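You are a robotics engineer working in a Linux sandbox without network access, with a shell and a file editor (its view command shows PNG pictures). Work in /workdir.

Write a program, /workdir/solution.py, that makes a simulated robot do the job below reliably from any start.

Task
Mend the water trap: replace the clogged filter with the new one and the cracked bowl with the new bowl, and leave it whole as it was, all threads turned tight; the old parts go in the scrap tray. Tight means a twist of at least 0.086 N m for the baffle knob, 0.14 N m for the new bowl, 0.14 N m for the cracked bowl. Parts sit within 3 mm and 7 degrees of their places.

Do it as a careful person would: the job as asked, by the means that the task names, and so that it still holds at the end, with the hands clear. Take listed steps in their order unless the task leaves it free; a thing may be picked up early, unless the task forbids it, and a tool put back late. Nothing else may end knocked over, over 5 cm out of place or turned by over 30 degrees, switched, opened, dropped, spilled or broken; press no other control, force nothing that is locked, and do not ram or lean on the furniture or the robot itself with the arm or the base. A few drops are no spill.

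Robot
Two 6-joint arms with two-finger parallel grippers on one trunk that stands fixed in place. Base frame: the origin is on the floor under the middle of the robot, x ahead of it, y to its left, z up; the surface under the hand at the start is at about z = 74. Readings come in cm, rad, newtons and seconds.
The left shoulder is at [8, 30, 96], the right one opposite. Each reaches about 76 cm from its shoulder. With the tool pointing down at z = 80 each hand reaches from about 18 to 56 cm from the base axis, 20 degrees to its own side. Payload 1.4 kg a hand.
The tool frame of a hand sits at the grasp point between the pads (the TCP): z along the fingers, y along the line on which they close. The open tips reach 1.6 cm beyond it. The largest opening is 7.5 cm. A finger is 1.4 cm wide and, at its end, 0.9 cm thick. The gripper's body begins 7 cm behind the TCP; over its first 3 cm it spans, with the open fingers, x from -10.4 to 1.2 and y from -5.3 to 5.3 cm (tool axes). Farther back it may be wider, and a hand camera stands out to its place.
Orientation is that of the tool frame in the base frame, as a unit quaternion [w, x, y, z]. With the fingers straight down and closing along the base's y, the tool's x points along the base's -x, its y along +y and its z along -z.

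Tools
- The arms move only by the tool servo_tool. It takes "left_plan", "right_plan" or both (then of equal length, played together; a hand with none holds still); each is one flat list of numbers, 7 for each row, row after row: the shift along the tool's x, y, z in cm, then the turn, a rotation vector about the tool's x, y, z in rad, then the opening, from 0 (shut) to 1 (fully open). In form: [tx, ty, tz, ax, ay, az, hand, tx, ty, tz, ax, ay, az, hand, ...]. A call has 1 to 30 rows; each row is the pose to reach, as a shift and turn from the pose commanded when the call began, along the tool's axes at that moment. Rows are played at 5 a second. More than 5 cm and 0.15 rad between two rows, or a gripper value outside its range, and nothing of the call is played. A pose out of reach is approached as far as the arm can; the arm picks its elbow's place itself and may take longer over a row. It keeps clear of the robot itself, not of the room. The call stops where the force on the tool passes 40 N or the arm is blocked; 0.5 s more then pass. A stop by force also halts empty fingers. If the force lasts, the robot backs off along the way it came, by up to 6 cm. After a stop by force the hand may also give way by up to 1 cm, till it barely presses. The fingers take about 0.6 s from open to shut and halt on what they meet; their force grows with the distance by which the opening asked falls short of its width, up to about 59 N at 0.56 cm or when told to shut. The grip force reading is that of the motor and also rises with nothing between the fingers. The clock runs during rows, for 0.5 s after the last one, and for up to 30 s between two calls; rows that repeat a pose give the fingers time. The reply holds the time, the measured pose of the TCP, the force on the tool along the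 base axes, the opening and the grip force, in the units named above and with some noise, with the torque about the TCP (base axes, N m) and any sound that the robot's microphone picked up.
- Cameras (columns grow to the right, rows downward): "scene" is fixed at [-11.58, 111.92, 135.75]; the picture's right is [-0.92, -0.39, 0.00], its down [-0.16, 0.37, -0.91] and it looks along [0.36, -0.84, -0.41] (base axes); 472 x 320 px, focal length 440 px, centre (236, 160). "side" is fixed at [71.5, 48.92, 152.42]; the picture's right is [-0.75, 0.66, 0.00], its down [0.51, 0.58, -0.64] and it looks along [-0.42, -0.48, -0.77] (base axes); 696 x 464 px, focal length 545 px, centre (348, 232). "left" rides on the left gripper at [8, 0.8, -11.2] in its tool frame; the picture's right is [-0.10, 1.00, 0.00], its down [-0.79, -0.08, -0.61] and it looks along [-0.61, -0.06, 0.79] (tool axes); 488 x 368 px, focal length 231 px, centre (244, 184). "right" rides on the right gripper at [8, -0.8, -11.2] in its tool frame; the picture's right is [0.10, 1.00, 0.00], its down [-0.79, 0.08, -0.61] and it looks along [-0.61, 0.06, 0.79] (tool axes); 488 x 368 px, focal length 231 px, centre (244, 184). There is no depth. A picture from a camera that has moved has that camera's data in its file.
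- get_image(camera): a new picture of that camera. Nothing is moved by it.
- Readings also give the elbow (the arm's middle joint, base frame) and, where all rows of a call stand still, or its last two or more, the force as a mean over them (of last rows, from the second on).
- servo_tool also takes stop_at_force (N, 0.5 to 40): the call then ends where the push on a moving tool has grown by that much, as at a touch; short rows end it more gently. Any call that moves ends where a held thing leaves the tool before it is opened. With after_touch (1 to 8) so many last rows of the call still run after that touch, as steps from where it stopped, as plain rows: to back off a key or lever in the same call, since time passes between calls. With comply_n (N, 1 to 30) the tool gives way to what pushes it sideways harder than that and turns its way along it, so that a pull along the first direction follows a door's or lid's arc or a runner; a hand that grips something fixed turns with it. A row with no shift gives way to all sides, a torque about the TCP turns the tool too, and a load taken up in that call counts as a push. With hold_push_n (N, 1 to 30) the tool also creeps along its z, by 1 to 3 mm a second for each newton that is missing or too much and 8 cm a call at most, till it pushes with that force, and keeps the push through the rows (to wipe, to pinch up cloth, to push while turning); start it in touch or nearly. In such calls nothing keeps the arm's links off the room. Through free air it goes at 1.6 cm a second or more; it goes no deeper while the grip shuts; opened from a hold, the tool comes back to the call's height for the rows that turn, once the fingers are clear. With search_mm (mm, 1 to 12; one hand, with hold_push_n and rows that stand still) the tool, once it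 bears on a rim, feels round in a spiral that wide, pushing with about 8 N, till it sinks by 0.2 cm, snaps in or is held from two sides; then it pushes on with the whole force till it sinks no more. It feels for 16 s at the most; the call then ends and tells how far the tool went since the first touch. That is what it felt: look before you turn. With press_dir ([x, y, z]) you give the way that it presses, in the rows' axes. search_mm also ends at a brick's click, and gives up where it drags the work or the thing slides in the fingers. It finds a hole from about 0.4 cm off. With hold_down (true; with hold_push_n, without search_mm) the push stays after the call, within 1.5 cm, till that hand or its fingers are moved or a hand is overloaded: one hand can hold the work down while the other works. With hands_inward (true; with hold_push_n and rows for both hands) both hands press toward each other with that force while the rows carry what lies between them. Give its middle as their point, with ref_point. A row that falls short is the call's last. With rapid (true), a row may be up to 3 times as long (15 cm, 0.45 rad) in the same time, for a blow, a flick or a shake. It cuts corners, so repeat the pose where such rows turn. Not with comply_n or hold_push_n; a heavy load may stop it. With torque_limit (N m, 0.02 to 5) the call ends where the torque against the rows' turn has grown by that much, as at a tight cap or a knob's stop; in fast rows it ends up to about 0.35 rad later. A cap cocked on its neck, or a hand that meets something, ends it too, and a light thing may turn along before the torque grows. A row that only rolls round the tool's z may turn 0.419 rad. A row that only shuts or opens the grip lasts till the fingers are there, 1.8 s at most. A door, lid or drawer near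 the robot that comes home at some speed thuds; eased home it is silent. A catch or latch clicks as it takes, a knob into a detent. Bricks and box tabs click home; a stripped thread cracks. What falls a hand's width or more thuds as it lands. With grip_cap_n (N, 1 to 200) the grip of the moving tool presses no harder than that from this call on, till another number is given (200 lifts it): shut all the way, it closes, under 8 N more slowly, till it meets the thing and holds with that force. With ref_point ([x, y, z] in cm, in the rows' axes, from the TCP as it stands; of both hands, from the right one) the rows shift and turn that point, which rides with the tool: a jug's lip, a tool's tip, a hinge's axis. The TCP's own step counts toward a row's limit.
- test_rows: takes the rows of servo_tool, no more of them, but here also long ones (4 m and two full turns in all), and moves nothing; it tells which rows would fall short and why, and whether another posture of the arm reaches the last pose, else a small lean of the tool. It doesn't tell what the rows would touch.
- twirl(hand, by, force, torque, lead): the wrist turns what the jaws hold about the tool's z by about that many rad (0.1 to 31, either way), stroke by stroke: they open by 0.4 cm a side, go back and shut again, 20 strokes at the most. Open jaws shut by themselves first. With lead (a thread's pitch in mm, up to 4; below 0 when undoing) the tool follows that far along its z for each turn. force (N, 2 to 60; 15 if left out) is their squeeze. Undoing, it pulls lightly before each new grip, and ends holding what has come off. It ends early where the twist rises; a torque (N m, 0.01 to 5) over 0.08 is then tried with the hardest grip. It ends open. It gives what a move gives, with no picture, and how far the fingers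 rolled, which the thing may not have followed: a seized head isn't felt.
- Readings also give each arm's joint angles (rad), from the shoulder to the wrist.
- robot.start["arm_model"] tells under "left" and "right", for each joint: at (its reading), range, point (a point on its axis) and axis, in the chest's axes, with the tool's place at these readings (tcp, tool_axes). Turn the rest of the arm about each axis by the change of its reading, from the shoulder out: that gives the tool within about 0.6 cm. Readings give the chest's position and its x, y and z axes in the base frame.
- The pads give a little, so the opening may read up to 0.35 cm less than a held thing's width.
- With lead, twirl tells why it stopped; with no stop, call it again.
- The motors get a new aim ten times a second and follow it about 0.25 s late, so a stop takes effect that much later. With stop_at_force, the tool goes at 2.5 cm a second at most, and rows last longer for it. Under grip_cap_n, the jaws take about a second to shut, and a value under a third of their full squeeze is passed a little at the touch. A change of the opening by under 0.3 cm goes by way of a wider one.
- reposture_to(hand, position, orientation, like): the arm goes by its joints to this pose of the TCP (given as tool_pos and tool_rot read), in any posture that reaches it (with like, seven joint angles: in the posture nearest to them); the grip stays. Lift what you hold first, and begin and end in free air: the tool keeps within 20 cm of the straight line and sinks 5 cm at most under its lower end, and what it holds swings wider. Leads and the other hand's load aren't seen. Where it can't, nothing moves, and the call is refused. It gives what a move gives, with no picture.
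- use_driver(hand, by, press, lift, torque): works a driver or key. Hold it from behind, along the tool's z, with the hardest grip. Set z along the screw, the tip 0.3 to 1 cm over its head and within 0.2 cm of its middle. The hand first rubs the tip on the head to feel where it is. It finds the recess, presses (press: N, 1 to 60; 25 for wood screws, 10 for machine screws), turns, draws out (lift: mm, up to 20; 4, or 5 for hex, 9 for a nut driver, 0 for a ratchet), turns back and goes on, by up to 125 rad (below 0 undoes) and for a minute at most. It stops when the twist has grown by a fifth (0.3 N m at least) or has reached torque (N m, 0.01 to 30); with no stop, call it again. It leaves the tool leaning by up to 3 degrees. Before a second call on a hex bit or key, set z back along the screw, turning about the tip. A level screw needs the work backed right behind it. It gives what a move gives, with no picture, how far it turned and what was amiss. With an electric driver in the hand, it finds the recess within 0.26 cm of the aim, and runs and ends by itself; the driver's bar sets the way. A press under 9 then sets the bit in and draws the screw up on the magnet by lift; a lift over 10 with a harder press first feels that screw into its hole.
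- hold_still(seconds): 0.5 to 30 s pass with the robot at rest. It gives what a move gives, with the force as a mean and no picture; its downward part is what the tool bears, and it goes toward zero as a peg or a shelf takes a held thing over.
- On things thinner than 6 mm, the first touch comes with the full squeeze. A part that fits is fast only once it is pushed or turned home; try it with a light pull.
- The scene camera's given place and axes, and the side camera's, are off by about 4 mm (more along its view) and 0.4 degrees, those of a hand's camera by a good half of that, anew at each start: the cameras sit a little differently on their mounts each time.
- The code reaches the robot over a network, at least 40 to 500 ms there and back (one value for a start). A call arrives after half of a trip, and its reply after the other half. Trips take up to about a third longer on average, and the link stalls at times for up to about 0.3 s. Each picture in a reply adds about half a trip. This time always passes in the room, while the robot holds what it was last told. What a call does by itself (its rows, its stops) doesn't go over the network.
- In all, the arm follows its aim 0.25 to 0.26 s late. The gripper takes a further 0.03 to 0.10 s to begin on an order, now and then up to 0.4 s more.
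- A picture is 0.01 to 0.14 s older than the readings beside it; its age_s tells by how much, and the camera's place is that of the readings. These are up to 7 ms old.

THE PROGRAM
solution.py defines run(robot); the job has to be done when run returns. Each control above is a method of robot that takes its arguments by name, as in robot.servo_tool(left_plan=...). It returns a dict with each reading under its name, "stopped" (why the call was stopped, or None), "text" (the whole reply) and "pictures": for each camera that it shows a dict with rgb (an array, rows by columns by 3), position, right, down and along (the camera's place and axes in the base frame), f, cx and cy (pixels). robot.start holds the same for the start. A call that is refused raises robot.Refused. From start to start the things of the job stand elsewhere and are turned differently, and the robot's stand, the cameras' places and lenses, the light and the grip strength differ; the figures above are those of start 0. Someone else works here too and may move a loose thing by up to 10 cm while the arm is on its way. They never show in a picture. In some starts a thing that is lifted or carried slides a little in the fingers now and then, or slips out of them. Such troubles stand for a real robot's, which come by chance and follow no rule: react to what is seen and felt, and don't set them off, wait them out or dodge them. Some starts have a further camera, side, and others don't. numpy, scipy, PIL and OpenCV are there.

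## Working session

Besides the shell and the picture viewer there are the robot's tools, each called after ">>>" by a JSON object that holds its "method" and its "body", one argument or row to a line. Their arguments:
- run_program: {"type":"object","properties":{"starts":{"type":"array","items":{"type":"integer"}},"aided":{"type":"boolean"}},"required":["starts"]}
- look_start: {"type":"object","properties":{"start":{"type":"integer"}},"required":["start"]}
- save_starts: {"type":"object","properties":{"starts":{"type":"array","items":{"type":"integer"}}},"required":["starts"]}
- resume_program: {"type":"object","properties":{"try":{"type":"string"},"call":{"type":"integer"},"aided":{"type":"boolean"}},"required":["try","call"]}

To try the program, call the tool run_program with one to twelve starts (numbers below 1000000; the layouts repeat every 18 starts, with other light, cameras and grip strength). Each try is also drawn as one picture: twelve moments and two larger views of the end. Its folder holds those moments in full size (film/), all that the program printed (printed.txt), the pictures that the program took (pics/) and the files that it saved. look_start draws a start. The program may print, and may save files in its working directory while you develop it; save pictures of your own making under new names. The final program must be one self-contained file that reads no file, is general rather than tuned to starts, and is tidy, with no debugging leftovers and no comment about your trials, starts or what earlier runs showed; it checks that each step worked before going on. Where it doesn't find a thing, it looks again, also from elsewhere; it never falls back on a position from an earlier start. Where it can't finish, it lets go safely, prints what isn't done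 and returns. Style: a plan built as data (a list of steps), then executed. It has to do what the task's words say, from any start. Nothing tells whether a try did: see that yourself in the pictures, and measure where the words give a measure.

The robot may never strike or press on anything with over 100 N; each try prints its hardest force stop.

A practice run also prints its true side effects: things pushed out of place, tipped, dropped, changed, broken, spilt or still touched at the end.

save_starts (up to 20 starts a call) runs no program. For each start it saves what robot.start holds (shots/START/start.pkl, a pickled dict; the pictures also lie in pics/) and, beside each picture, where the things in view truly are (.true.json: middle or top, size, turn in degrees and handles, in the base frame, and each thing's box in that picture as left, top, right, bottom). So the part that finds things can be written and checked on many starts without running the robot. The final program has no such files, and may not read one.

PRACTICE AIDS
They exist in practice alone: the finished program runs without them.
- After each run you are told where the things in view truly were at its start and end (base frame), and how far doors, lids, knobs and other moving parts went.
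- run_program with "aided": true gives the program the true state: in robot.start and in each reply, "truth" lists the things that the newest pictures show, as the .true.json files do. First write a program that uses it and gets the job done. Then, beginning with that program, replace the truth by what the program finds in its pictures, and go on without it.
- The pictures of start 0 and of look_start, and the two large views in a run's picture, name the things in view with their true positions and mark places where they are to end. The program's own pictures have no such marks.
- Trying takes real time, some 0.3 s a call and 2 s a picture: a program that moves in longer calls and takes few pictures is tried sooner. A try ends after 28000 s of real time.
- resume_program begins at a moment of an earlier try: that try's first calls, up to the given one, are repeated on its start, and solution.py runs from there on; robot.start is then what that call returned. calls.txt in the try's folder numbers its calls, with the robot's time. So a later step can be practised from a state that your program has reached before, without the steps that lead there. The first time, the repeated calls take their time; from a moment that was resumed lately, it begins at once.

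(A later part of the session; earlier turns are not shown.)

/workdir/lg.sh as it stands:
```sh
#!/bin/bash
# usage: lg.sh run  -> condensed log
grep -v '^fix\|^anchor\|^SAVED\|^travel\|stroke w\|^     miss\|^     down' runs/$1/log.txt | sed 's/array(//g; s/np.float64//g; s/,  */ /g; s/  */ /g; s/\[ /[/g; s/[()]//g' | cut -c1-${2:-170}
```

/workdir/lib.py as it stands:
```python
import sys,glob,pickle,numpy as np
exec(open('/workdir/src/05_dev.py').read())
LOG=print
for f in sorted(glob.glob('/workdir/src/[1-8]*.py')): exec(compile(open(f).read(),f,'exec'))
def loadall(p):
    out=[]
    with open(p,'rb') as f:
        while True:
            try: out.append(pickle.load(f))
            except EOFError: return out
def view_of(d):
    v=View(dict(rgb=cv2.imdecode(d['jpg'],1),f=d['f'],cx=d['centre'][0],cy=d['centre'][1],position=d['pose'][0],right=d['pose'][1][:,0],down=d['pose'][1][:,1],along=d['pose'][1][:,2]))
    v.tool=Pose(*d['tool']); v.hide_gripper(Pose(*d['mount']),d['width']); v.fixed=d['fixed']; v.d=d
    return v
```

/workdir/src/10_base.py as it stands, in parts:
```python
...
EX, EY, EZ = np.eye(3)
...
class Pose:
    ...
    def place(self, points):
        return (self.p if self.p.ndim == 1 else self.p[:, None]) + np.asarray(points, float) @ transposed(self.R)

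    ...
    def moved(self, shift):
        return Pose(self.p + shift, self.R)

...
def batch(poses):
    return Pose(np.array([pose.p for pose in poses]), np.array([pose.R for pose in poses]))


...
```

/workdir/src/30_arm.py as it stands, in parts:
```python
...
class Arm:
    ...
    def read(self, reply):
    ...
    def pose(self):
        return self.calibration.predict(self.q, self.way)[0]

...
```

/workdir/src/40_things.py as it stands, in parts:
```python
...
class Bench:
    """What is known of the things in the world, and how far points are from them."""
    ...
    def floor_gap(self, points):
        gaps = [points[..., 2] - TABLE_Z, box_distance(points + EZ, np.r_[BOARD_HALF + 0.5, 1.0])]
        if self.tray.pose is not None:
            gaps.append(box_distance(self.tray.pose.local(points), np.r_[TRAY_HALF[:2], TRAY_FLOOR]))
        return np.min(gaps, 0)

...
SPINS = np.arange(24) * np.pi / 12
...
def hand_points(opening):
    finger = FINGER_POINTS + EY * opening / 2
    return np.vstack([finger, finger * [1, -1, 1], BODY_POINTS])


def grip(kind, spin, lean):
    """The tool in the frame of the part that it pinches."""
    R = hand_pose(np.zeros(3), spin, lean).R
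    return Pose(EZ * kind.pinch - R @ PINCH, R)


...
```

```bash
cd /workdir && cat src/50_sight.py src/35_shapes.py
```

```text
# ---------------------------------------------------------------- finding things in pictures

def ramp(x, zero, one):
    return np.clip((x - zero) / (one - zero), 0.0, 1.0)


# How well a pixel has a shade, from the logarithms of its lightness, red and blue against the mat's.
SHADES = {
    "amber": lambda light, red, blue: ramp(blue, -0.25, -0.5) * ramp(red, 0.65, 0.45),
    "blue": lambda light, red, blue: ramp(blue - red, 0.12, 0.3),
    "red": lambda light, red, blue: ramp(red, 0.33, 0.5) * ramp(blue, -0.55, -0.35),
    "black": lambda light, red, blue: ramp(light, -0.3, -0.8),
    "brown": lambda light, red, blue: ramp(light, 0.5, 0.1) * ramp(red - blue, 0.06, 0.2) * ramp(red, 0.85, 0.65),
    "smoky": lambda light, red, blue: ramp(red - blue, -0.05, 0.12) * ramp(red, 0.75, 0.55),
    "white": lambda light, red, blue: ramp(light, 0.1, 1.3) * ramp(np.abs(red - blue), 0.35, 0.2),
    "pale": lambda light, red, blue: ramp(light, -1.0, -0.6) * ramp(np.abs(red - blue), 0.35, 0.2),
    "clear": lambda light, red, blue: ramp(light, -1.0, -0.6) * ramp(blue - red, -0.12, 0.03) * ramp(blue - red, 0.5, 0.3),
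}
SHADE_NAMES = np.array(sorted(SHADES))
RARE_SHADES = np.isin(SHADE_NAMES, ["red", "blue"])
STANDING = np.array([3.0, 3.0, 0.12, 0.012, 0.012, 0.012])
LYING = np.array([3.0, 3.0, 0.12, 0.03, 0.03, 1.0])
MOUNTED = np.array([1.0, 1.0, 1.0, 0.02, 0.02, 0.02])
PINCHED = np.array([0.5, 0.06, 0.5, 0.015, 0.2, 0.015])
SUNK = np.array([0.05, 0.05, 0.5, 0.015, 0.015, 0.015])
ACROSS = np.array([0.3, 0.3, 0.003, 0.002, 0.002, 0.002])


def lattice(*spans):
    """All shifts within (reach, step) along each of the given directions."""
    rows = [np.outer(np.arange(-round(reach / step), round(reach / step) + 1) * step, way) for way, reach, step in spans]
    return np.array([sum(row) for row in itertools.product(*rows)])


def around(reach, step):
    return lattice((EX, reach, step), (EY, reach, step))


@dataclass
class Match:
    """A pose for a thing, how well the pictures bear it out, and the share of its outline that is in view."""
    pose: Pose = None
    quality: float = 0.0
    shown: float = 0.0

    @property
    def worth(self):
        return self.quality * min(self.shown / 0.6, 1.0)


class Sight:
    """Lays the outlines of things on one view."""

    def __init__(self, view, mat, bench, load=None):
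        self.view, self.bench, self.load = view, bench, load
        self.sharp = np.log(view.rgb + 25)
        plain = cv2.medianBlur(view.rgb.astype(np.uint8), 3).astype(np.float32)
        self.plain = np.log(cv2.morphologyEx(plain, cv2.MORPH_OPEN, np.ones((3, 3), np.uint8)) + 25)
        raw, rel = np.log(plain + 6), np.log((plain + 6) / (mat + 6)).astype(np.float32)
        light = rel.mean(-1)
        tints = [rel[..., k] - rel[..., 1] for k in (0, 2)]
        glare = (light > 0.75) & (np.abs(raw[..., 0] - raw[..., 2]) < np.abs(tints[0] - tints[1]))
        tints = [np.where(glare, raw[..., k] - raw[..., 1], tint) for k, tint in zip((0, 2), tints)]
        self.shades = np.stack([SHADES[name](light, *tints) for name in SHADE_NAMES], -1)

    def in_view(self, points):
        """Whether points are in the picture and not behind the own fingers."""
        view = self.view
        uv, hand = view.pixels(points), view.tool.local(points)
        between = (np.abs(hand[..., 1]) < view.opening / 2 + 0.15) & (hand[..., 2] > -5.0) & (np.abs(hand[..., 0]) < 4.0)
        return view.shows(uv) | between & view.frames(uv)

    def edges(self, part, pose, every=1):
        """The outline of a part that nothing hides, in the world, with its normals in the picture."""
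        view = self.view
        whole = part.shape.outline(pose.local(view.pose.p))[::every]
        points = pose.place(whole.points)
        uv = view.pixels(points)
        normals = unit(view.pixels(points + 0.01 * whole.tangents @ pose.R.T) - uv)[:, ::-1] * [1, -1]
        normals *= -np.sign(((view.pixels(points + 0.01 * whole.inward @ pose.R.T) - uv) * normals).sum(1))[:, None]
        lines = sight_lines(points, view.pose.p)
        clear = self.bench.gap(lines, part).min(1) > -0.05
        if self.load and self.load[0] is not part:
            clear &= ring_distance(lines, self.load[1], self.load[0].shape.rings).min(1) > 0.1
        edges = Outline(points, normals, whole.inward, np.searchsorted(SHADE_NAMES, whole.shades), whole.borders)
        return edges[clear], max(len(points), 1)

    def shown(self, part, pose):
        edges, count = self.edges(part, pose, 4)
        return self.in_view(edges.points).sum() / count

    def scores(self, part, pose, shifts):
        """How well the outline lies on the picture at each of these shifts of a pose."""
        edges, count = self.edges(part, pose, 2)
        points = edges.points + shifts[:, None]
        uv, seen = self.view.pixels(points), self.in_view(points)
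        inner, outer = uv - 2.0 * edges.tangents, uv + 2.0 * edges.tangents
        step = np.sqrt((self.view.pick(self.plain, inner) - self.view.pick(self.plain, outer)) ** 2 @ np.ones(3))
        shade = self.view.pick(self.shades, inner, edges.shades)
        drop = edges.borders * (shade - self.view.pick(self.shades, outer, edges.shades))
        return ((np.tanh(step / 0.3) * shade + 0.5 * drop) * seen).sum(1) / np.maximum(seen.sum(1), 0.6 * count)

    def measure(self, part, pose, pivot, reach):
        """How far the picture's edges lie from an outline, and how that changes as it moves, turns or swells."""
        view = self.view
        edges, count = self.edges(part, pose)
        edges = edges[self.in_view(edges.points)]
        uv, normals = view.pixels(edges.points), edges.tangents
        found, strength = view.edges(self.sharp, uv, normals, reach, 0)
        moves = [np.broadcast_to(way, edges.points.shape) for way in np.eye(3)]
        moves += [np.cross(way, edges.points - pivot) for way in np.eye(3)]
        J = np.stack([((view.pixels(edges.points + 1e-3 * move) - uv) * normals).sum(1) * 1e3 for move in moves]
                     + [1.0 * edges.borders], 1)
        inner, outer = (ramp(view.pick(self.shades, uv + way * normals, edges.shades), 0.1, 0.6) for way in (-2.0, 3.5))
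        shade = inner * (1 - outer * edges.borders * RARE_SHADES[edges.shades])
        self.last = edges  # DEV
        return found, J, strength * (np.abs(found) < reach - 0.1), shade, edges.borders, np.full(len(uv), 1 / count)

    def spots(self, shade, height, radius):
        """Pixels at which a mark may be, the likeliest first."""
        view = self.view
        image = self.shades[..., np.searchsorted(SHADE_NAMES, shade)]
        uv = np.stack(np.meshgrid(*(np.arange(n) + 0.5 for n in image.shape[::-1])), -1)[::2, ::2]
        places = view.on_level(uv, height)
        size = abs(radius) * view.f / np.maximum(view.pose.local(places)[..., 2], 1.0)
        scales = abs(radius) * view.f / np.array([45.0, 30.0, 20.0, 13.0])
        if radius < 0:
            filled = [cv2.morphologyEx(image, cv2.MORPH_CLOSE, np.ones((int(3 * s) | 1,) * 2, np.uint8)) for s in scales]
            blobs = [cv2.blur((full - image) * full, (3, 3)) for full in filled]
        else:
            image = image * (view.hidden == 0)
            blobs = [cv2.blur(image, (int(1.6 * s) | 1,) * 2) - cv2.blur(image, (int(3.6 * s) | 1,) * 2) for s in scales]
        blobs = np.choose(np.abs(np.log(size[..., None] / scales)).argmin(-1), [blob[::2, ::2] for blob in blobs])
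        blobs *= (TABLE_SPAN[0] < places[..., 0]) & (places[..., 0] < TABLE_SPAN[1]) & (size > 0.8 * scales[0]) & view.shows(uv)
        found = []
        while len(found) < 4 and blobs.max() > 0.06:
            k = np.unravel_index(blobs.argmax(), blobs.shape)
            found.append(uv[k])
            blobs[np.linalg.norm(uv - uv[k], axis=-1) < max(2.5 * size[k], 12)] = 0.0
        return found

    def proposals(self, part, lying):
        """Rough poses for a part that stands or lies anywhere in the view, with their scores."""
        view, bench = self.view, self.bench
        for shade, height, radius in part.marks:
            above = part.shape.radius if lying else height
            for uv in self.spots(shade, above, radius):
                floor = bench.level(view.on_level(uv, above), part)
                at = view.on_level(uv, floor + above)
                if lying:
                    guesses = [along(at - heading(angle) * height, heading(angle)) for angle in SPINS[::2]]
                else:
                    guesses = [Pose(at_height(at, floor), turn(EZ * angle)) for angle in SPINS[:1 if part.kind else 12]]
                yield rough([self], part, guesses, around(0.3 + 0.45 * abs(radius), 0.18 if part.kind else 0.4))

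    def recheck(self, part, pose, reach):
        """The match for a part that rests within reach of a pose."""
        pose = self.bench.resting(part, pose)
        return match([self], part, [pose], around(reach, 0.14), STANDING if part.kind and abs(pose.axis[2]) > 0.7 else LYING)

    def across(self, part, pose):
        """The match for a part that may have shifted a little across the line of sight."""
        ray = along(np.zeros(3), pose.place(EZ * part.shape.height / 2) - self.view.pose.p).R
        return match([self], part, [pose], lattice((ray[:, 0], 0.24, 0.08), (ray[:, 1], 0.24, 0.08)), ACROSS, ray)


def rough(sights, part, guesses, shifts):
    """The best of the guessed poses, each moved by each of the shifts, and its score."""
    scores = np.mean([[sight.scores(part, guess, shifts) for guess in guesses] for sight in sights], 0)
    guess, shift = np.unravel_index(scores.argmax(), scores.shape)
    return guesses[guess].moved(shifts[shift]), scores.max()


def refine(sights, part, pose, spread, axes=np.eye(3)):
    """Lays a part's outline on the edges in the pictures. The spread along these axes holds it near the pose."""
    half = Pose(EZ * part.shape.height / 2, np.eye(3))
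    middle = prior = pose @ half
    weights, swell = np.diag(1 / np.r_[spread, 0.3]) @ block_diag(axes.T, axes.T, 1.0), 0.0
    for reach in (3.0, 2.0, 1.5, 1.5):
        found, J, strength, shade, borders, share = map(np.concatenate, zip(
            *(sight.measure(part, middle @ half.inverse(), middle.p, reach) for sight in sights)))
        if len(found) < 15:
            return Match()
        trust = ramp(strength, 0.02, 0.1) * np.where(borders, 1.0, 0.4) * 300 * share
        off, step = np.r_[prior.gap_to(middle), 0.0], np.r_[np.zeros(6), swell]
        for _ in range(5):
            w = trust / (1 + ((found - J @ step) / (0.35 * reach)) ** 2)
            step = np.linalg.solve((J.T * w) @ J + weights.T @ weights, (J.T * w) @ found - weights.T @ weights @ off)
        middle, swell = middle.nudged(step[:6]), step[6]
    hit, say = ramp(strength, 0.02, 0.06) * ramp(np.abs(found - J @ step), 1.1, 0.6), np.where(borders, 1.0, 0.3)
    sights[0].fit = (hit, shade)  # DEV
    return Match(middle @ half.inverse(), np.average(hit, weights=say) * np.average(shade, weights=say), share.sum())


def match(sights, part, guesses, shifts, spread, axes=np.eye(3)):
    pose, score = rough(sights, part, guesses, shifts)
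    return refine(sights, part, pose, spread, axes) if score > 0.1 else Match()


def support(sights, part, pose):
    """How much these sights speak for or against a part near a pose, and the pose that the best one gives."""
    votes = []
    for sight in sights:
        weight = ramp(sight.shown(part, pose), 0.3, 0.8) * min(25.0 / norm(pose.p - sight.view.pose.p), 1.0) ** 2
        if weight > 0.1:
            found = sight.recheck(part, pose, 0.5 if sight.view.fixed else 0.9)
            votes.append((weight * (found.quality - part.enough), found.pose or pose))
    return sum(vote for vote, _ in votes), max(votes, key=lambda vote: vote[0], default=(0.0, pose))[1]


def best_place(sights, part, postures=(False, True)):
    """How much these sights speak for the likeliest place of a part, and its pose there."""
    best = (0.0, None)
    best_place.all = []  # DEV
    for lying in postures:
        proposals = [(score, pose, sight) for sight in sights for pose, score in sight.proposals(part, lying)]
        matches = [sight.recheck(part, pose, 0.15) for _, pose, sight in sorted(proposals, key=lambda p: -p[0])[:16]]
        poses = []
        for found in sorted(matches, key=lambda found: -found.worth):
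            if found.worth > 0.7 * part.enough and all(norm(found.pose.p - pose.p) > 0.6 for pose in poses):
                if not part.kind or sights[0].bench.gap(found.pose.place([EZ * part.shape.height / 2]), part)[0] > 0.3:
                    poses.append(found.pose)
        votes = [support(sights, part, pose) for pose in poses[:5]]
        best_place.all += [(v[0], lying, v[1]) for v in votes]  # DEV
        best = max([best] + votes, key=lambda vote: vote[0])
        if best[0] > 0.25 or not part.kind:
            break
    return best


# ---------------------------------------------------------------- shapes and their outlines

def outside(*gaps):
    """Signed distance from a box, given the distances from its faces along each axis."""
    return np.sqrt(sum(np.maximum(gap, 0.0) ** 2 for gap in gaps)) + np.minimum(functools.reduce(np.maximum, gaps), 0.0)


def box_distance(points, half):
    return outside(*(np.abs(points[..., k]) - reach for k, reach in enumerate(half)))


def ring_distance(points, pose, rings):
    """Signed distance from a stack of discs, each as wide as the wider of the two rings that bound it."""
    y = pose.local(points)
    r, h = np.hypot(y[..., 0], y[..., 1]), y[..., 2]
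    gap = outside(r - max(radius for _, radius in rings), np.maximum(rings[0][0] - h, h - rings[-1][0]))
    near = gap < 2.0
    if near.any():
        r, h = r[near], h[near]
        gap[near] = np.min([outside(r - max(r0, r1), np.maximum(h0 - h, h - h1))
                            for (h0, r0), (h1, r1) in zip(rings, rings[1:]) if h1 > h0], 0)
    return gap


def ring_points(rings, count=12):
    angles = np.arange(count) * 2 * np.pi / count
    return np.array([[r * np.cos(a), r * np.sin(a), h] for h, r in rings for a in angles])


@dataclass
class Outline:
    """Points on the edges that a thing shows; inward leads from each to the face with the given shade."""
    points: np.ndarray
    tangents: np.ndarray
    inward: np.ndarray
    shades: np.ndarray
    borders: np.ndarray

    def __getitem__(self, k):
        return Outline(*(column[k] for column in vars(self).values()))

    @staticmethod
    def joined(pieces):
        return Outline(*(np.concatenate([np.broadcast_to(piece[k], piece[0].shape[:1] + ((3,) if k < 3 else ()))
                                         for piece in pieces]) for k in range(5)))


SIGHT_STEPS = np.array([0.2, 0.4, 0.7, 1.0, 1.4, 1.9, 2.5, 3.2, 4.0, 5.0, 6.2, 7.5, 9.0])


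def sight_lines(points, eye):
    return points[:, None] + unit(eye - points)[:, None] * SIGHT_STEPS[:, None]


class Round:
    """A solid of revolution. Each corner of its profile is a height, a radius and the next face's shade."""

    def __init__(self, *profile):
        self.corners = np.array([corner[:2] for corner in profile], float)
        self.shades = [corner[2] for corner in profile[:-1]]
        self.ways = unit(np.diff(self.corners, axis=0))
        self.rings = [tuple(corner) for corner in self.corners[1:-1]]
        self.height, self.radius = self.corners.max(0)

    def outline(self, eye):
        """The edges seen from a point in the solid's own frame."""
        way = eye - EZ * self.height / 2
        seen = self.seen_from(round(angle_between(way, EZ) * 20) / 20, np.exp(round(np.log(norm(way)) * 8) / 8))
        R = turn(EZ * np.arctan2(eye[1], eye[0])).T
        return Outline(seen.points @ R, seen.tangents @ R, seen.inward @ R, seen.shades, seen.borders)

    @functools.lru_cache(maxsize=None)
    def seen_from(self, slant, distance):
        eye = distance * np.array([np.sin(slant), 0.0, np.cos(slant)]) + EZ * self.height / 2
        pieces = []

        def spokes(angles):
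            return np.stack([np.cos(angles), np.sin(angles), 0 * angles], -1)

        for k, (h, r) in enumerate(self.corners):
            count = int(max(r * 30, 14)) if r else 0
            angles = np.arange(count) * 2 * np.pi / max(count, 1)
            out = spokes(angles)
            points = out * r + EZ * h
            faces = [(j, sign) for j, sign in ((k - 1, -1), (k, 1)) if 0 <= j < len(self.ways) and self.shades[j]]
            shown = [(unit(eye - points) * (out * self.ways[j, 0] - EZ * self.ways[j, 1])).sum(1) for j, _ in faces]
            shades = [self.shades[j] for j, _ in faces]
            sharp = len(faces) == 2 and self.ways[k - 1] @ self.ways[k] < 0.5
            for n, (j, sign) in enumerate(faces):
                other = shown[1 - n] if len(faces) == 2 else np.full(count, -1.0)
                if "black" in shades and len(set(shades)) == 2:
                    keep, border = (other <= 0) | (shades[n] == "black"), np.ones(count, bool)
                else:
                    keep, border = (other <= 0) | sharp & (shown[n] > other), other < 0.1
                keep &= (shown[n] > 0) & (len(faces) == 2 or k in (0, len(self.ways)) or self.shades[j] == "pale")
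                inward = sign * (out * self.ways[j, 1] + EZ * self.ways[j, 0])
                pieces.append((points[keep], np.cross(EZ, out[keep]), inward[keep], self.shades[j], border[keep]))
        for start, end, way, shade in zip(self.corners, self.corners[1:], self.ways, self.shades):
            if way[0] > 0.05 and shade:
                count = int(norm(end - start) / 0.22) + 1
                h, r = (start + (end - start) * (np.arange(count)[:, None] + 0.5) / count).T
                cosine = (r + way[1] / way[0] * (eye[2] - h)) / max(eye[0], 1e-6)
                keep = np.abs(cosine) < 1
                for side in (1, -1):
                    out = spokes(side * np.arccos(cosine[keep]))
                    points = out * r[keep, None] + EZ * h[keep, None]
                    pieces.append((points, out * way[1] + EZ * way[0], way[1] * EZ - way[0] * out, shade, True))
        outline = Outline.joined(pieces)
        lines = sight_lines(outline.points, eye)
        radii = np.interp(lines[..., 2], *np.array(self.rings).T, left=0.0, right=0.0)
        return outline[~(np.hypot(lines[..., 0], lines[..., 1]) < radii - 0.04).any(1)]


class Box:
    """An open box, known by its silhouette."""

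    def __init__(self, half, heights, shade):
        self.half, (self.foot, self.height), self.shade, self.radius = half, heights, shade, half.min()

    def outline(self, eye):
        pieces = []
        for axis, side in itertools.product((0, 1), (1, -1)):
            out, way = side * np.eye(3)[axis], np.eye(3)[1 - axis]
            length = self.half[1 - axis] - 0.8
            points = out * self.half[axis] + way * np.linspace(-length, length, int(4 * length))[:, None]
            height = self.height if eye @ out < self.half[axis] else self.foot
            pieces.append((points + EZ * height, way, -out, self.shade, True))
        return Outline.joined(pieces)
```

```bash
cd /workdir && ls runs/029_start16; ./lg.sh 029_start16 150 | grep -v 'spot .* None None\| confirm' | tail -60; nproc
```

```text
calls.pkl
calls.txt
film.png
log.txt
printed.txt
solution.py
state_0_0.pkl
state_1_27.pkl
state_2_75.pkl
state_3_82.pkl
state_4_168.pkl
state_5_175.pkl
state_6_193.pkl
state_7_198.pkl
state_7_200.pkl
state_7_206.pkl
state_7_212.pkl
state_7_218.pkl
state_7_224.pkl
state_7_230.pkl
views.pkl
choose clogged filter 6.59 'left' [-5.1 1.59 6.45] [0. 0. -1.] 2.2
 gripped clogged filter 1.76
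 in hand clogged filter q 0.80 of 0.58 shift 0.05 err E[-0.01 0.01 0.02] t0 w 1.76
 in hand clogged filter q 0.63 of 0.58 shift 0.04 err E[-0.07 -0.03 -0.01] t0 w 1.76
===== 6 measure the bare stud
 gauge trap head q 0.63 shown 2.00 [0.01 0.03 0.04] [0. -0.] 'E[0.52 -0.04 0.09] t0'
===== 7 put the new filter on the stud
choose new filter -inf None
choose new filter -inf None
choose new filter -inf None
choose new filter -inf None
TROUBLE put the new filter on the stud neither hand can take the new filter where it is
===== 7 put the new filter on the stud
search new filter [-17.62 9.76 0.2 ]
spot new filter 0.46 [-17.65 9.7 -1.07] [0. 0.01 1. ] E[-0.04 0.01 -0.07] t0
choose new filter -inf None
choose new filter -inf None
choose new filter -inf None
choose new filter -inf None
TROUBLE put the new filter on the stud neither hand can take the new filter where it is
===== 7 put the new filter on the stud
search new filter [-17.64 9.71 0.2 ]
spot new filter 0.49 [-17.64 9.69 -1.06] [0.01 0.01 1. ] E[-0.03 0.01 -0.06] t0
choose new filter -inf None
choose new filter -inf None
choose new filter -inf None
choose new filter -inf None
TROUBLE put the new filter on the stud neither hand can take the new filter where it is
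===== 7 put the new filter on the stud
search new filter [-17.63 9.71 0.2 ]
spot new filter 0.49 [-17.66 9.7 -1.06] [0.01 0.01 1. ] E[-0.05 0.01 -0.06] t0
choose new filter -inf None
choose new filter -inf None
choose new filter -inf None
choose new filter -inf None
TROUBLE put the new filter on the stud neither hand can take the new filter where it is
===== 7 put the new filter on the stud
search new filter [-17.65 9.71 0.2 ]
spot new filter 0.45 [-17.65 9.7 -1.05] [0.01 0.01 1. ] E[-0.04 0.01 -0.05] t0
choose new filter -inf None
choose new filter -inf None
choose new filter -inf None
choose new filter -inf None
TROUBLE put the new filter on the stud neither hand can take the new filter where it is
===== 7 put the new filter on the stud
search new filter [-17.64 9.71 0.2 ]
spot new filter 0.46 [-17.64 9.7 -1.07] [0. 0.01 1. ] E[-0.04 0.01 -0.07] t0
choose new filter -inf None
choose new filter -inf None
choose new filter -inf None
choose new filter -inf None
TROUBLE put the new filter on the stud neither hand can take the new filter where it is
===== 7 put the new filter on the stud
search new filter [-17.64 9.71 0.2 ]
spot new filter 0.49 [-17.65 9.69 -1.06] [0.01 0.01 1. ] E[-0.04 0. -0.06] t0
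choose new filter -inf None
choose new filter -inf None
choose new filter -inf None
choose new filter -inf None
TROUBLE put the new filter on the stud neither hand can take the new filter where it is
2
```

```bash
cd /workdir && ./lg.sh 029_start0 140 | grep -v 'spot .* None None\| confirm' | tail -100
```

```text
===== 0 find the trap the tray and the new parts
spot cracked bowl 0.66 [-5.04 1.48 3.1 ] [0. 0. 1.] E[-0.03 -0.01 0.08] t0
spot scrap tray 2.11 [-4.41 -13.09 -0.07] [0. 0.01 1. ] E[0.09 -0.08 -0.07] t0
spot new bowl 0.28 [-10.82 11.59 0.08] [0. 0. 1.] E[-0.01 0.01 0.05] t0
spot new filter 0.36 [-7.56 25.5 -1.05] [-0.01 -0. 1. ] E[0.03 0.09 -0.05] t0
===== 1 unscrew the cracked bowl
 gauge cracked bowl q 0.48 shown 2.00 [0.04 0.06 3.04] [0. -0.01] 'E[0. 0.01 0.02] t0'
strokes left 0.0 -2.7663286272387717 1.4336713727612131
 head 188 still 42.2 risen 224.7 rise [-0.09 0.04 0.52] E[0.4 0.01 0.05] t0
 in hand cracked bowl q 0.58 of 0.65 shift 0.03 err E[-0.01 0.02 -0.01] t0 w 4.10
===== 2 put the cracked bowl in the scrap tray
 in hand cracked bowl q 0.69 of 0.65 shift 0.01 err E[-0.04 -0.03 0.04] t0 w 4.10
===== 3 unscrew the baffle knob
 gauge baffle knob q 0.73 shown 2.00 [0.02 -0.01 6.62] [-0. 0.01] 'E[0.02 0.01 0.01] t0'
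strokes left 0.0 -2.764900963221236 1.435099036778749
 head 414 still 84.4 risen 237.4 rise [0.01 -0.01 0.6 ] E[0.42 0.01 0.05] t0
 in hand baffle knob q 0.73 of 0.76 shift 0.00 err E[0.03 0.02 0.03] t1 w 2.46
===== 4 set the baffle knob aside
 in hand baffle knob q 0.67 of 0.76 shift 0.00 err E[-0.02 -0.03 0.04] t1 w 2.46
===== 5 put the clogged filter in the scrap tray
choose clogged filter 6.32 'left' [-5.15 1.58 6.45] [0. 0. -1.] 2.2
 gripped clogged filter 1.81
 in hand clogged filter q 0.79 of 0.71 shift 0.02 err E[0.03 -0.02 -0.02] t0 w 1.81
 in hand clogged filter q 0.77 of 0.71 shift 0.02 err E[-0.01 -0.07 -0.04] t0 w 1.81
===== 6 measure the bare stud
 gauge trap head q 0.67 shown 2.00 [0.03 0.03 -0.01] [-0. -0.] 'E[0.44 0.04 0.04] t0'
===== 7 put the new filter on the stud
choose new filter 5.37 'left' [-7.48 25.55 1.26] [-0.26 -0.15 -0.96] 2.2
 gripped new filter 1.85
 in hand new filter q 0.71 of 0.78 shift 0.01 err E[0.06 0.08 -0.02] t0 w 1.85
 in hand new filter q 0.74 of 0.78 shift 0.01 err E[0.01 0.01 0.02] t0 w 1.85
 in hand new filter q 0.69 of 0.78 shift 0.01 err E[0.04 -0.02 0.03] t1 w 1.85
 in hand new filter q 0.62 of 0.78 shift 0.01 err E[0.03 -0.02 -0.01] t0 w 1.85
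 dipped [-0.12 0.05 -0.61]
 in hand new filter q 0.62 of 0.78 shift 0.01 err E[0.03 -0.01 0.04] t2 w 1.85
 gauge new filter q 0.82 shown 1.91 [-0.02 -0.01 4.18] [0. -0.01] 'E[0.02 0.03 -0.02] t0'
===== 8 put the baffle knob on the stud
choose baffle knob 5.96 'left' [5.26 3.94 1.96] [-0.21 0.21 -0.96] 2.2
 gripped baffle knob 2.45
 in hand baffle knob q 0.63 of 0.66 shift 0.01 err E[-0.02 0.04 0.02] t0 w 2.45
 in hand baffle knob q 0.67 of 0.66 shift 0.02 err E[-0.01 -0.01 0.06] t0 w 2.45
 in hand baffle knob q 0.61 of 0.66 shift 0.02 err E[-0.04 0.03 0.01] t0 w 2.45
 in hand baffle knob q 0.60 of 0.66 shift 0.01 err E[0. -0.02 -0.04] t0 w 2.45
 dipped [-0.02 0.02 -0.28]
 in hand baffle knob q 0.57 of 0.66 shift 0.01 err E[0.02 0.02 -0.01] t0 w 2.45
 gauge baffle knob q 0.74 shown 2.00 [0.01 -0.04 7.21] [-0.02 0.02] 'E[0.01 0. 0. ] t0'
===== 9 screw the baffle knob tight
strokes left 0.0 -2.76417596552138 1.435824034478605
 [312 servo_tool t=930] stopped in row 4 left hand: the torque grew by the amount asked; the commanded pose is now the measured one []
 [319 servo_tool t=954] stopped in row 30 left hand: the torque grew by the amount asked; the commanded pose is now the measured one []
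 gauge baffle knob q 0.66 shown 2.00 [0.05 -0.02 6.62] [-0.02 0.02] 'E[0.04 -0.01 0.01] t0'
===== 10 put the new bowl on the trap
choose new bowl 5.33 'left' [-10.85 11.46 3.75] [0. 0. -1.] 2.2
 gripped new bowl 4.1
 in hand new bowl q 0.76 of 0.75 shift 0.01 err E[-0.02 -0.03 -0.08] t0 w 4.10
 in hand new bowl q 0.70 of 0.75 shift 0.00 err E[0.01 -0.05 -0.07] t0 w 4.10
 in hand new bowl q 0.71 of 0.75 shift 0.01 err E[0.03 0.03 -0.07] t0 w 4.10
 in hand new bowl q 0.73 of 0.75 shift 0.00 err E[-0.02 0.01 -0.09] t0 w 4.10
 dipped [-0.22 0.17 -0.59]
 in hand new bowl q 0.76 of 0.75 shift 0.00 err E[0.02 -0.03 -0.02] t2 w 4.10
 in hand new bowl q 0.72 of 0.75 shift 0.00 err E[-0.03 -0.06 -0.06] t0 w 4.10
 in hand new bowl q 0.75 of 0.75 shift 0.00 err E[-0. -0.01 -0.03] t0 w 4.10
 dipped [-0.04 0.07 -0.43]
 in hand new bowl q 0.74 of 0.75 shift 0.00 err E[-0.01 0.01 0. ] t1 w 4.10
 gauge new bowl q 0.60 shown 2.00 [-0.04 0.01 3.44] [-0. 0.] 'E[-0.01 0.01 0.01] t0'
===== 11 screw the new bowl tight
strokes left 0.0 -2.764323170816005 1.43567682918398
 [398 servo_tool t=1139] stopped in row 7 left hand: the torque grew by the amount asked; the commanded pose is now the measured one []
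 [405 servo_tool t=1157] stopped in row 11 left hand: the torque grew by the amount asked; the commanded pose is now the measured one []
 gauge new bowl q 0.55 shown 2.00 [0.05 0.01 3.04] [-0. -0.] 'E[0.02 0.01 0.01] t0'
===== 12 check that the old parts are in the tray
search scrap tray [-4.7 -13.1 1.2]
spot scrap tray 0.67 [-4.42 -13.14 -0.36] [0.01 0. 1. ] E[-0.01 -0.14 -0.36] t0
===== 13 take the hands clear
```

```bash
cd /workdir && cat > t28.py <<'EOF'
exec(open('lib.py').read())
import types
def load(p):
    import re
    raw=open(p,'rb').read()
    class U(pickle.Unpickler):
        def find_class(s,m,n):
            if n in globals() and not m.startswith(('numpy','builtins','copyreg','functools')): return globals()[n]
            return super().find_class(m,n)
    import io
    job,k,n,known=U(io.BytesIO(raw)).load()
    class R: pass
    r=R(); r.known=known; r.board=np.array(known['repair board']['centre'])
    for a in job.arms: a.robot=r
    for nm,p in Bench().parts.items():
        q=job.bench.parts[nm]; q.kind,q.shape,q.marks,q.enough=p.kind,p.shape,p.marks,p.enough
    return job
if __name__=='__main__':
    job=load('runs/029_start16/state_7_198.pkl')
    b=job.bench; part=b.parts['new filter']
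    print(part.pose.p, job.arms[0].calibration.board, [(n,p.pose and p.pose.p) for n,p in b.parts.items()])
    for arm in job.arms:
      for spare in (1.3,):
        opening=part.kind.width+spare
        for lean in (-0.55,-0.3,-0.15,0,0.15,0.3,0.42,0.55):
            tools=part.pose@batch([grip(part.kind,s,lean) for s in SPINS])
            low=b.floor_gap(tools.place(hand_points(opening))).min(-1)
            tools=tools.moved(EZ*np.clip(0.22-low,0,0.65)[:,None])
            fl=b.floor_gap(tools.place(hand_points(opening))).min(-1)
            pts=tools.place(hand_points(opening))
            gap=np.min([b.gap(pts+EZ*h,part).min(-1) for h in (0,2.2,4.5)],0)
            room=np.minimum(arm.room(tools),arm.room(tools.moved(EZ*4.5)))
            for k in range(24):
                if room[k]>-0.1: print(arm.name,'lean',lean,'spin %.2f'%SPINS[k],'low %.2f fl %.2f gap %.2f room %.3f'%(low[k],fl[k],gap[k],room[k]))
EOF
python3 t28.py | head -120
```

```text
[-17.62   9.76  -1.  ] [41.02  5.96 75.  ] [('cracked bowl', array([ -8.81, -13.08,   0.4 ])), ('baffle knob', array([-5.28, 11.97,  0.  ])), ('clogged filter', array([ -1.83, -12.64,   0.4 ])), ('new filter', array([-17.62,   9.76,  -1.  ])), ('new bowl', array([-14.09,   0.62,   0.  ]))]
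right lean -0.55 spin 0.00 low 0.39 fl 0.39 gap 1.51 room -0.005
right lean -0.55 spin 4.45 low 0.02 fl 0.02 gap 0.68 room -0.060
right lean -0.55 spin 4.71 low -0.16 fl -0.06 gap 1.90 room 0.002
right lean -0.55 spin 4.97 low -0.18 fl -0.03 gap 2.11 room -0.033
right lean -0.55 spin 5.24 low -0.05 fl -0.04 gap 1.12 room -0.059
right lean -0.55 spin 5.50 low 0.24 fl 0.24 gap -0.17 room -0.066
right lean -0.55 spin 5.76 low 0.39 fl 0.39 gap -0.17 room -0.054
right lean -0.55 spin 6.02 low 0.39 fl 0.39 gap 0.01 room -0.025
right lean -0.3 spin 0.00 low 0.48 fl 0.48 gap 1.56 room -0.091
right lean -0.3 spin 4.45 low -0.15 fl 0.13 gap 2.27 room -0.036
right lean -0.3 spin 4.71 low -0.16 fl -0.06 gap 2.48 room 0.001
right lean -0.3 spin 4.97 low -0.19 fl -0.10 gap 2.12 room -0.062
right lean -0.15 spin 4.19 low -0.09 fl 0.05 gap 2.52 room -0.086
right lean -0.15 spin 4.45 low -0.15 fl 0.11 gap 2.96 room -0.021
right lean -0.15 spin 4.71 low -0.10 fl -0.06 gap 2.22 room 0.001
right lean -0.15 spin 4.97 low -0.13 fl -0.09 gap 2.22 room -0.078
right lean 0 spin 4.19 low -0.04 fl -0.04 gap 2.61 room -0.053
right lean 0 spin 4.45 low -0.12 fl -0.01 gap 4.06 room -0.006
right lean 0 spin 4.71 low -0.06 fl -0.06 gap 3.78 room -0.001
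right lean 0 spin 4.97 low -0.16 fl 0.03 gap 3.88 room -0.092
right lean 0.15 spin 2.36 low -0.16 fl 0.22 gap -0.86 room -0.047
right lean 0.15 spin 2.62 low 0.09 fl 0.09 gap -0.18 room -0.088
right lean 0.3 spin 2.09 low -0.31 fl 0.10 gap -1.95 room -0.094
right lean 0.3 spin 2.36 low -0.15 fl 0.06 gap -1.59 room 0.011
right lean 0.3 spin 2.62 low 0.17 fl 0.17 gap -0.47 room -0.017
right lean 0.3 spin 2.88 low 0.26 fl 0.26 gap 0.21 room -0.036
right lean 0.3 spin 3.14 low 0.26 fl 0.26 gap 0.21 room -0.046
right lean 0.42 spin 2.09 low -0.27 fl 0.08 gap -1.87 room -0.077
right lean 0.42 spin 2.36 low -0.08 fl -0.08 gap -1.33 room 0.059
right lean 0.42 spin 2.62 low -0.02 fl 0.22 gap -0.60 room 0.042
right lean 0.42 spin 2.88 low -0.02 fl 0.22 gap -0.54 room 0.029
right lean 0.55 spin 2.09 low -0.76 fl -0.11 gap -1.92 room -0.068
right lean 0.55 spin 2.36 low -0.76 fl -0.11 gap -1.46 room 0.111
right lean 0.55 spin 2.62 low -0.76 fl -0.11 gap -0.94 room 0.106
right lean 0.55 spin 2.88 low -0.76 fl -0.11 gap -0.95 room 0.101
left lean -0.55 spin 0.79 low 0.24 fl 0.24 gap 2.97 room -0.031
left lean -0.55 spin 1.05 low -0.05 fl -0.04 gap 2.53 room -0.027
left lean -0.55 spin 1.31 low -0.18 fl -0.03 gap 2.48 room -0.004
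left lean -0.55 spin 1.57 low -0.16 fl -0.06 gap 3.08 room 0.036
left lean -0.55 spin 1.83 low 0.02 fl 0.02 gap 3.62 room -0.018
left lean -0.3 spin 1.05 low -0.13 fl 0.01 gap 2.13 room -0.084
left lean -0.3 spin 1.31 low -0.19 fl -0.10 gap 1.60 room -0.035
left lean -0.3 spin 1.57 low -0.16 fl -0.06 gap 1.83 room 0.035
left lean -0.3 spin 1.83 low -0.15 fl 0.13 gap 2.12 room 0.007
left lean -0.3 spin 2.09 low -0.14 fl 0.20 gap 2.04 room -0.060
left lean -0.3 spin 4.19 low -0.14 fl 0.20 gap 1.60 room -0.081
left lean -0.3 spin 4.45 low -0.15 fl 0.13 gap 2.27 room 0.001
left lean -0.15 spin 1.31 low -0.13 fl -0.09 gap 0.63 room -0.050
left lean -0.15 spin 1.57 low -0.10 fl -0.06 gap 0.63 room 0.034
left lean -0.15 spin 1.83 low -0.15 fl 0.11 gap 1.00 room 0.024
left lean -0.15 spin 2.09 low -0.09 fl 0.05 gap 0.96 room -0.028
left lean -0.15 spin 4.19 low -0.09 fl 0.05 gap 2.52 room -0.050
left lean -0.15 spin 4.45 low -0.15 fl 0.11 gap 2.96 room 0.015
left lean 0 spin 1.31 low -0.16 fl 0.03 gap 0.03 room -0.064
left lean 0 spin 1.57 low -0.06 fl -0.06 gap -0.20 room 0.034
left lean 0 spin 1.83 low -0.12 fl -0.01 gap -0.01 room 0.036
left lean 0 spin 2.09 low -0.04 fl -0.04 gap -0.09 room 0.009
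left lean 0 spin 2.36 low 0.00 fl 0.19 gap -0.34 room -0.060
left lean 0 spin 3.93 low 0.00 fl 0.19 gap 2.70 room -0.078
left lean 0 spin 4.19 low -0.04 fl -0.04 gap 2.61 room -0.013
left lean 0 spin 4.45 low -0.12 fl -0.01 gap 4.06 room 0.027
left lean 0 spin 4.71 low -0.06 fl -0.06 gap 3.78 room -0.039
left lean 0.15 spin 1.31 low -0.19 fl 0.13 gap -0.39 room -0.074
left lean 0.15 spin 1.57 low -0.16 fl -0.05 gap -0.74 room 0.034
left lean 0.15 spin 1.83 low -0.16 fl -0.04 gap -0.72 room 0.050
left lean 0.15 spin 2.09 low -0.16 fl 0.02 gap -0.72 room 0.049
left lean 0.15 spin 2.36 low -0.16 fl 0.22 gap -0.86 room -0.004
left lean 0.15 spin 2.62 low 0.09 fl 0.09 gap -0.18 room -0.046
left lean 0.15 spin 2.88 low 0.54 fl 0.54 gap 0.85 room -0.073
left lean 0.15 spin 3.14 low 0.58 fl 0.58 gap 1.84 room -0.084
left lean 0.15 spin 3.40 low 0.54 fl 0.54 gap 2.02 room -0.079
left lean 0.15 spin 3.67 low 0.09 fl 0.09 gap 2.54 room -0.057
left lean 0.15 spin 3.93 low -0.16 fl 0.22 gap 2.49 room -0.021
left lean 0.15 spin 4.19 low -0.16 fl 0.02 gap 3.70 room 0.028
left lean 0.15 spin 4.45 low -0.16 fl -0.04 gap 5.18 room 0.040
left lean 0.15 spin 4.71 low -0.16 fl -0.05 gap 5.28 room 0.034
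left lean 0.3 spin 1.31 low -0.11 fl 0.10 gap -0.60 room -0.086
left lean 0.3 spin 1.57 low -0.16 fl -0.06 gap -1.40 room 0.033
left lean 0.3 spin 1.83 low -0.31 fl 0.05 gap -1.85 room 0.063
left lean 0.3 spin 2.09 low -0.31 fl 0.10 gap -1.95 room 0.091
left lean 0.3 spin 2.36 low -0.15 fl 0.06 gap -1.59 room 0.056
left lean 0.3 spin 2.62 low 0.17 fl 0.17 gap -0.47 room 0.027
left lean 0.3 spin 2.88 low 0.26 fl 0.26 gap 0.21 room 0.009
left lean 0.3 spin 3.14 low 0.26 fl 0.26 gap 0.21 room 0.000
left lean 0.3 spin 3.40 low 0.26 fl 0.26 gap 1.83 room 0.003
left lean 0.3 spin 3.67 low 0.17 fl 0.17 gap 1.69 room 0.017
left lean 0.3 spin 3.93 low -0.15 fl 0.06 gap 2.55 room 0.040
left lean 0.3 spin 4.19 low -0.31 fl 0.10 gap 4.78 room 0.071
left lean 0.3 spin 4.45 low -0.31 fl 0.05 gap 5.69 room 0.053
left lean 0.3 spin 4.71 low -0.16 fl -0.06 gap 6.16 room 0.035
left lean 0.42 spin 1.31 low -0.05 fl 0.07 gap -0.81 room -0.094
left lean 0.42 spin 1.57 low -0.16 fl -0.06 gap -1.54 room 0.033
left lean 0.42 spin 1.83 low -0.30 fl 0.01 gap -1.49 room 0.073
left lean 0.42 spin 2.09 low -0.27 fl 0.08 gap -1.87 room 0.110
left lean 0.42 spin 2.36 low -0.08 fl -0.08 gap -1.33 room 0.106
left lean 0.42 spin 2.62 low -0.02 fl 0.22 gap -0.60 room 0.089
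left lean 0.42 spin 2.88 low -0.02 fl 0.22 gap -0.54 room 0.077
left lean 0.42 spin 3.14 low -0.02 fl 0.22 gap -0.13 room 0.071
left lean 0.42 spin 3.40 low -0.02 fl 0.22 gap 0.68 room 0.072
left lean 0.42 spin 3.67 low -0.02 fl 0.22 gap 0.68 room 0.079
left lean 0.42 spin 3.93 low -0.08 fl -0.08 gap 1.80 room 0.091
left lean 0.42 spin 4.19 low -0.27 fl 0.08 gap 4.15 room 0.105
left lean 0.42 spin 4.45 low -0.30 fl 0.01 gap 5.65 room 0.064
left lean 0.42 spin 4.71 low -0.16 fl -0.06 gap 6.11 room 0.036
left lean 0.42 spin 4.97 low -0.05 fl 0.07 gap 6.61 room -0.089
left lean 0.55 spin 1.57 low -0.56 fl -0.11 gap -1.46 room 0.033
left lean 0.55 spin 1.83 low -0.76 fl -0.11 gap -1.73 room 0.085
left lean 0.55 spin 2.09 low -0.76 fl -0.11 gap -1.92 room 0.131
left lean 0.55 spin 2.36 low -0.76 fl -0.11 gap -1.46 room 0.161
left lean 0.55 spin 2.62 low -0.76 fl -0.11 gap -0.94 room 0.156
left lean 0.55 spin 2.88 low -0.76 fl -0.11 gap -0.95 room 0.152
left lean 0.55 spin 3.14 low -0.76 fl -0.11 gap -0.94 room 0.149
left lean 0.55 spin 3.40 low -0.76 fl -0.11 gap -0.36 room 0.147
left lean 0.55 spin 3.67 low -0.76 fl -0.11 gap -0.43 room 0.147
left lean 0.55 spin 3.93 low -0.76 fl -0.11 gap 1.36 room 0.147
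left lean 0.55 spin 4.19 low -0.76 fl -0.11 gap 3.51 room 0.126
left lean 0.55 spin 4.45 low -0.76 fl -0.11 gap 5.61 room 0.076
left lean 0.55 spin 4.71 low -0.56 fl -0.11 gap 6.06 room 0.038
left lean 0.55 spin 4.97 low -0.05 fl 0.04 gap 6.57 room -0.095
```

>>> {"method": "look_start", "body": {
  "start": 16
}}

```text
t: 0.0
left_tool_pos: [27.94, 18.6, 102.99]
left_tool_rot: [0.003, 0.006, 1.0, 0.003]
left_ft_force: [0.0, 0.4, 0.1]
left_ft_torque: [0.01, -0.03, 0.02]
left_width: 7.53
left_grasp_force: 0.1
left_joint angles: [0.414, 0.07, 0.0, 1.553, 1.513, 1.578, 0.403]
left_elbow: [9.55, 28.63, 122.16]
right_tool_pos: [31.44, -10.94, 97.56]
right_tool_rot: [0.001, -0.01, 1.0, -0.002]
right_ft_force: [1.0, 0.2, 0.0]
right_ft_torque: [0.0, -0.03, 0.0]
right_width: 7.5
right_grasp_force: 0.1
right_joint angles: [0.572, 0.318, 0.0, 1.473, 1.351, 1.574, 0.553]
right_elbow: [14.51, -24.53, 120.97]
chest position: [0.0, 0.01, 95.99]
chest axes: [[1.0, 0.0004, 0.0], [-0.0004, 1.0, 0.0], [0.0, 0.0, 1.0]]
pictures: runs/030_start16/pics/000_scene.png, runs/030_start16/pics/000_right.png, runs/030_start16/pics/000_left.png, runs/030_start16/pics/000_side.png
```

View /workdir/runs/030_start16/pics/000_side.png

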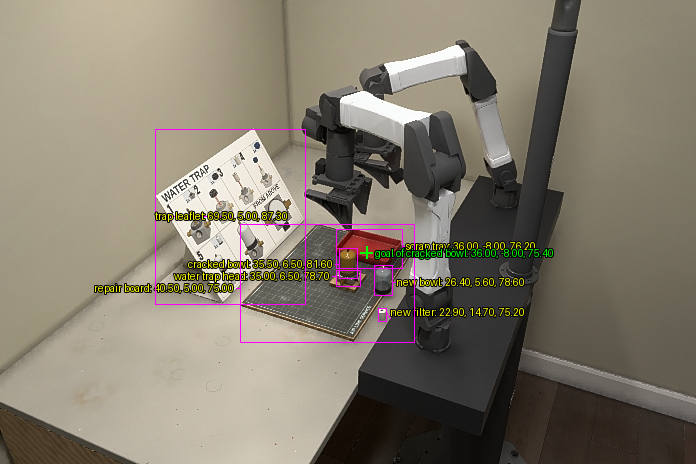

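```bash
cd /workdir && ls shots/ | head -50; cat shots/16/pics/000_scene.true.json 2>/dev/null | head -c 2500
```

```text
0
1
10
11
12
13
14
15
16
17
18
19
2
20
21
22
23
24
25
26
27
28
29
3
30
31
32
33
34
35
4
5
6
7
8
9
{"time_s": 0.0, "things": [{"name": "new filter", "centre": [22.9, 14.7, 75.2], "size": [1.9, 1.9, 2.4], "yaw": -39.0, "tilt": 0, "foot_top_z": [74.0, 76.4], "box": [295, 240, 308, 259]}, {"name": "new bowl", "centre": [26.4, 5.6, 78.6], "size": [4.4, 4.3, 7.2], "yaw": -175.0, "tilt": 0, "foot_top_z": [75.0, 82.2], "box": [280, 186, 305, 230]}, {"name": "cracked bowl", "centre": [35.5, 6.5, 81.6], "size": [4.4, 4.3, 7.2], "yaw": -90.0, "tilt": 0, "foot_top_z": [78.0, 85.2], "box": [230, 165, 255, 209]}, {"name": "scrap tray", "top": [36.0, -8.0, 75.4], "size": [10.4, 14.4], "yaw": -90.0}, {"name": "scrap tray", "centre": [36.0, -8.0, 76.2], "size": [11.0, 15.0, 2.5], "yaw": -90.0, "tilt": 0, "foot_top_z": [75.0, 77.5], "box": [221, 172, 302, 205]}, {"name": "water trap head", "centre": [35.0, 6.5, 78.7], "size": [7.6, 5.3, 7.5], "yaw": -90.0, "tilt": 0, "foot_top_z": [75.0, 82.5], "box": [227, 201, 260, 220]}, {"name": "repair board", "centre": [40.5, 5.0, 75.0], "size": [40.0, 30.0, 2.1], "yaw": -90.0, "tilt": 0, "foot_top_z": [74.0, 76.1], "box": [87, 174, 317, 287]}, {"name": "trap leaflet", "centre": [69.5, 5.0, 87.3], "size": [42.0, 19.3, 26.5], "yaw": -90.0, "tilt": 0, "foot_top_z": [74.0, 100.5], "box": [0, 63, 178, 251]}]}
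```

```bash
cd /workdir && grep -l NOTICED runs/*/log.txt | head -20; grep -h NOTICED runs/02[5-9]*/log.txt | head -20; grep -n "BOARD_HALF =\|TABLE_Z =\|BODY_HULL =" -A2 src/20_view.py; for r in runs/02[4-9]*; do echo $r $(grep -c TROUBLE $r/log.txt 2>/dev/null) $(grep -c SLID $r/log.txt 2>/dev/null) $(grep -c '^search' $r/log.txt 2>/dev/null) $(tail -1 $r/printed.txt 2>/dev/null | cut -c1-80); done
```

```text
18:BODY_HULL = np.array([[x, y, z] for x in (-10.4, 1.3) for y in (-5.3, 5.3) for z in (-6.6, -9.5)])
19-CAMERA_MOUNT = Pose(np.array([7.959, 0.777, -11.273]), turn([-0.4960, -0.5470, 1.6010]))
20-FULL_OPENING = 7.5
--
133:BOARD_HALF = np.array([15.0, 20.0])
134:TABLE_Z = -1.0
135-GRID_PITCH = np.array([1.979, 1.985])
136-GRID_PHASE = np.array([0.99, 0.0])
runs/024_start1 chest axes: [[1.0, 0.0, 0.0], [0.0, 1.0, 0.0], [0.0, 0.0, 1.0]]
runs/025_start1 travel left [-13.08 36.05 23. ] lift 2 short 0.00
runs/025_start13 <run_path>.Trouble: the new bowl does not go over the stud
runs/025_start7 travel right [-22.98 -32.08 23. ] lift 1 short 0.00
runs/026_start0 anchor [0. 0. 0.] [3027.63 3069.54 3384.42]
runs/026_start10 anchor [0. 0. 0.] [2195.19 2201.56 2312.56]
runs/026_start11 anchor [0. 0. 0.] [2954.74 3106.18 3293.08]
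runs/026_start2 anchor [0. 0. 0.] [2575.33 2645.83 2827.32]
runs/026_start22 anchor [0. 0. 0.] [2794.55 2817.13 3124.92]
runs/026_start24 anchor [0. 0. 0.] [2887.23 2961.07 3219.29]
runs/026_start32 anchor [0. 0. 0.] [2970.44 3053.98 3338.93]
runs/026_start33 anchor [0. 0. 0.] [2405.26 2566.25 2630.79]
runs/026_start35 anchor [0. 0. 0.] [2546.84 2574.9 2819.8 ]
runs/026_start5 anchor [0. 0. 0.] [2534.81 2550.59 2826.05]
runs/026_start6 anchor [0. 0. 0.] [2931.35 3027.33 3190.81]
runs/026_start9 anchor [0. 0. 0.] [2590.25 2609.94 2829.62]
runs/027_start13 0 1 2 The water trap is mended.
runs/027_start16 6 1 0 Not done: put the new filter on the stud; put the baffle knob on the stud; screw
runs/027_start4 24 7 6 Not done: put the baffle knob on the stud; screw the baffle knob tight; put the
runs/027_start6 9 15 6 Not done: put the baffle knob on the stud; screw the baffle knob tight; put the
runs/028_start13 0 4 2
runs/028_start6 0 1 0 <run_path>.Trouble: the fingers missed what they were to turn
runs/029_start0 0 0 1 The water trap is mended.
runs/029_start16 7 0 6 Not done: put the new filter on the stud; put the baffle knob on the stud; screw
runs/029_start4 0 0 1 The water trap is mended.
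runs/029_start6 1 0 1 The water trap is mended.
```

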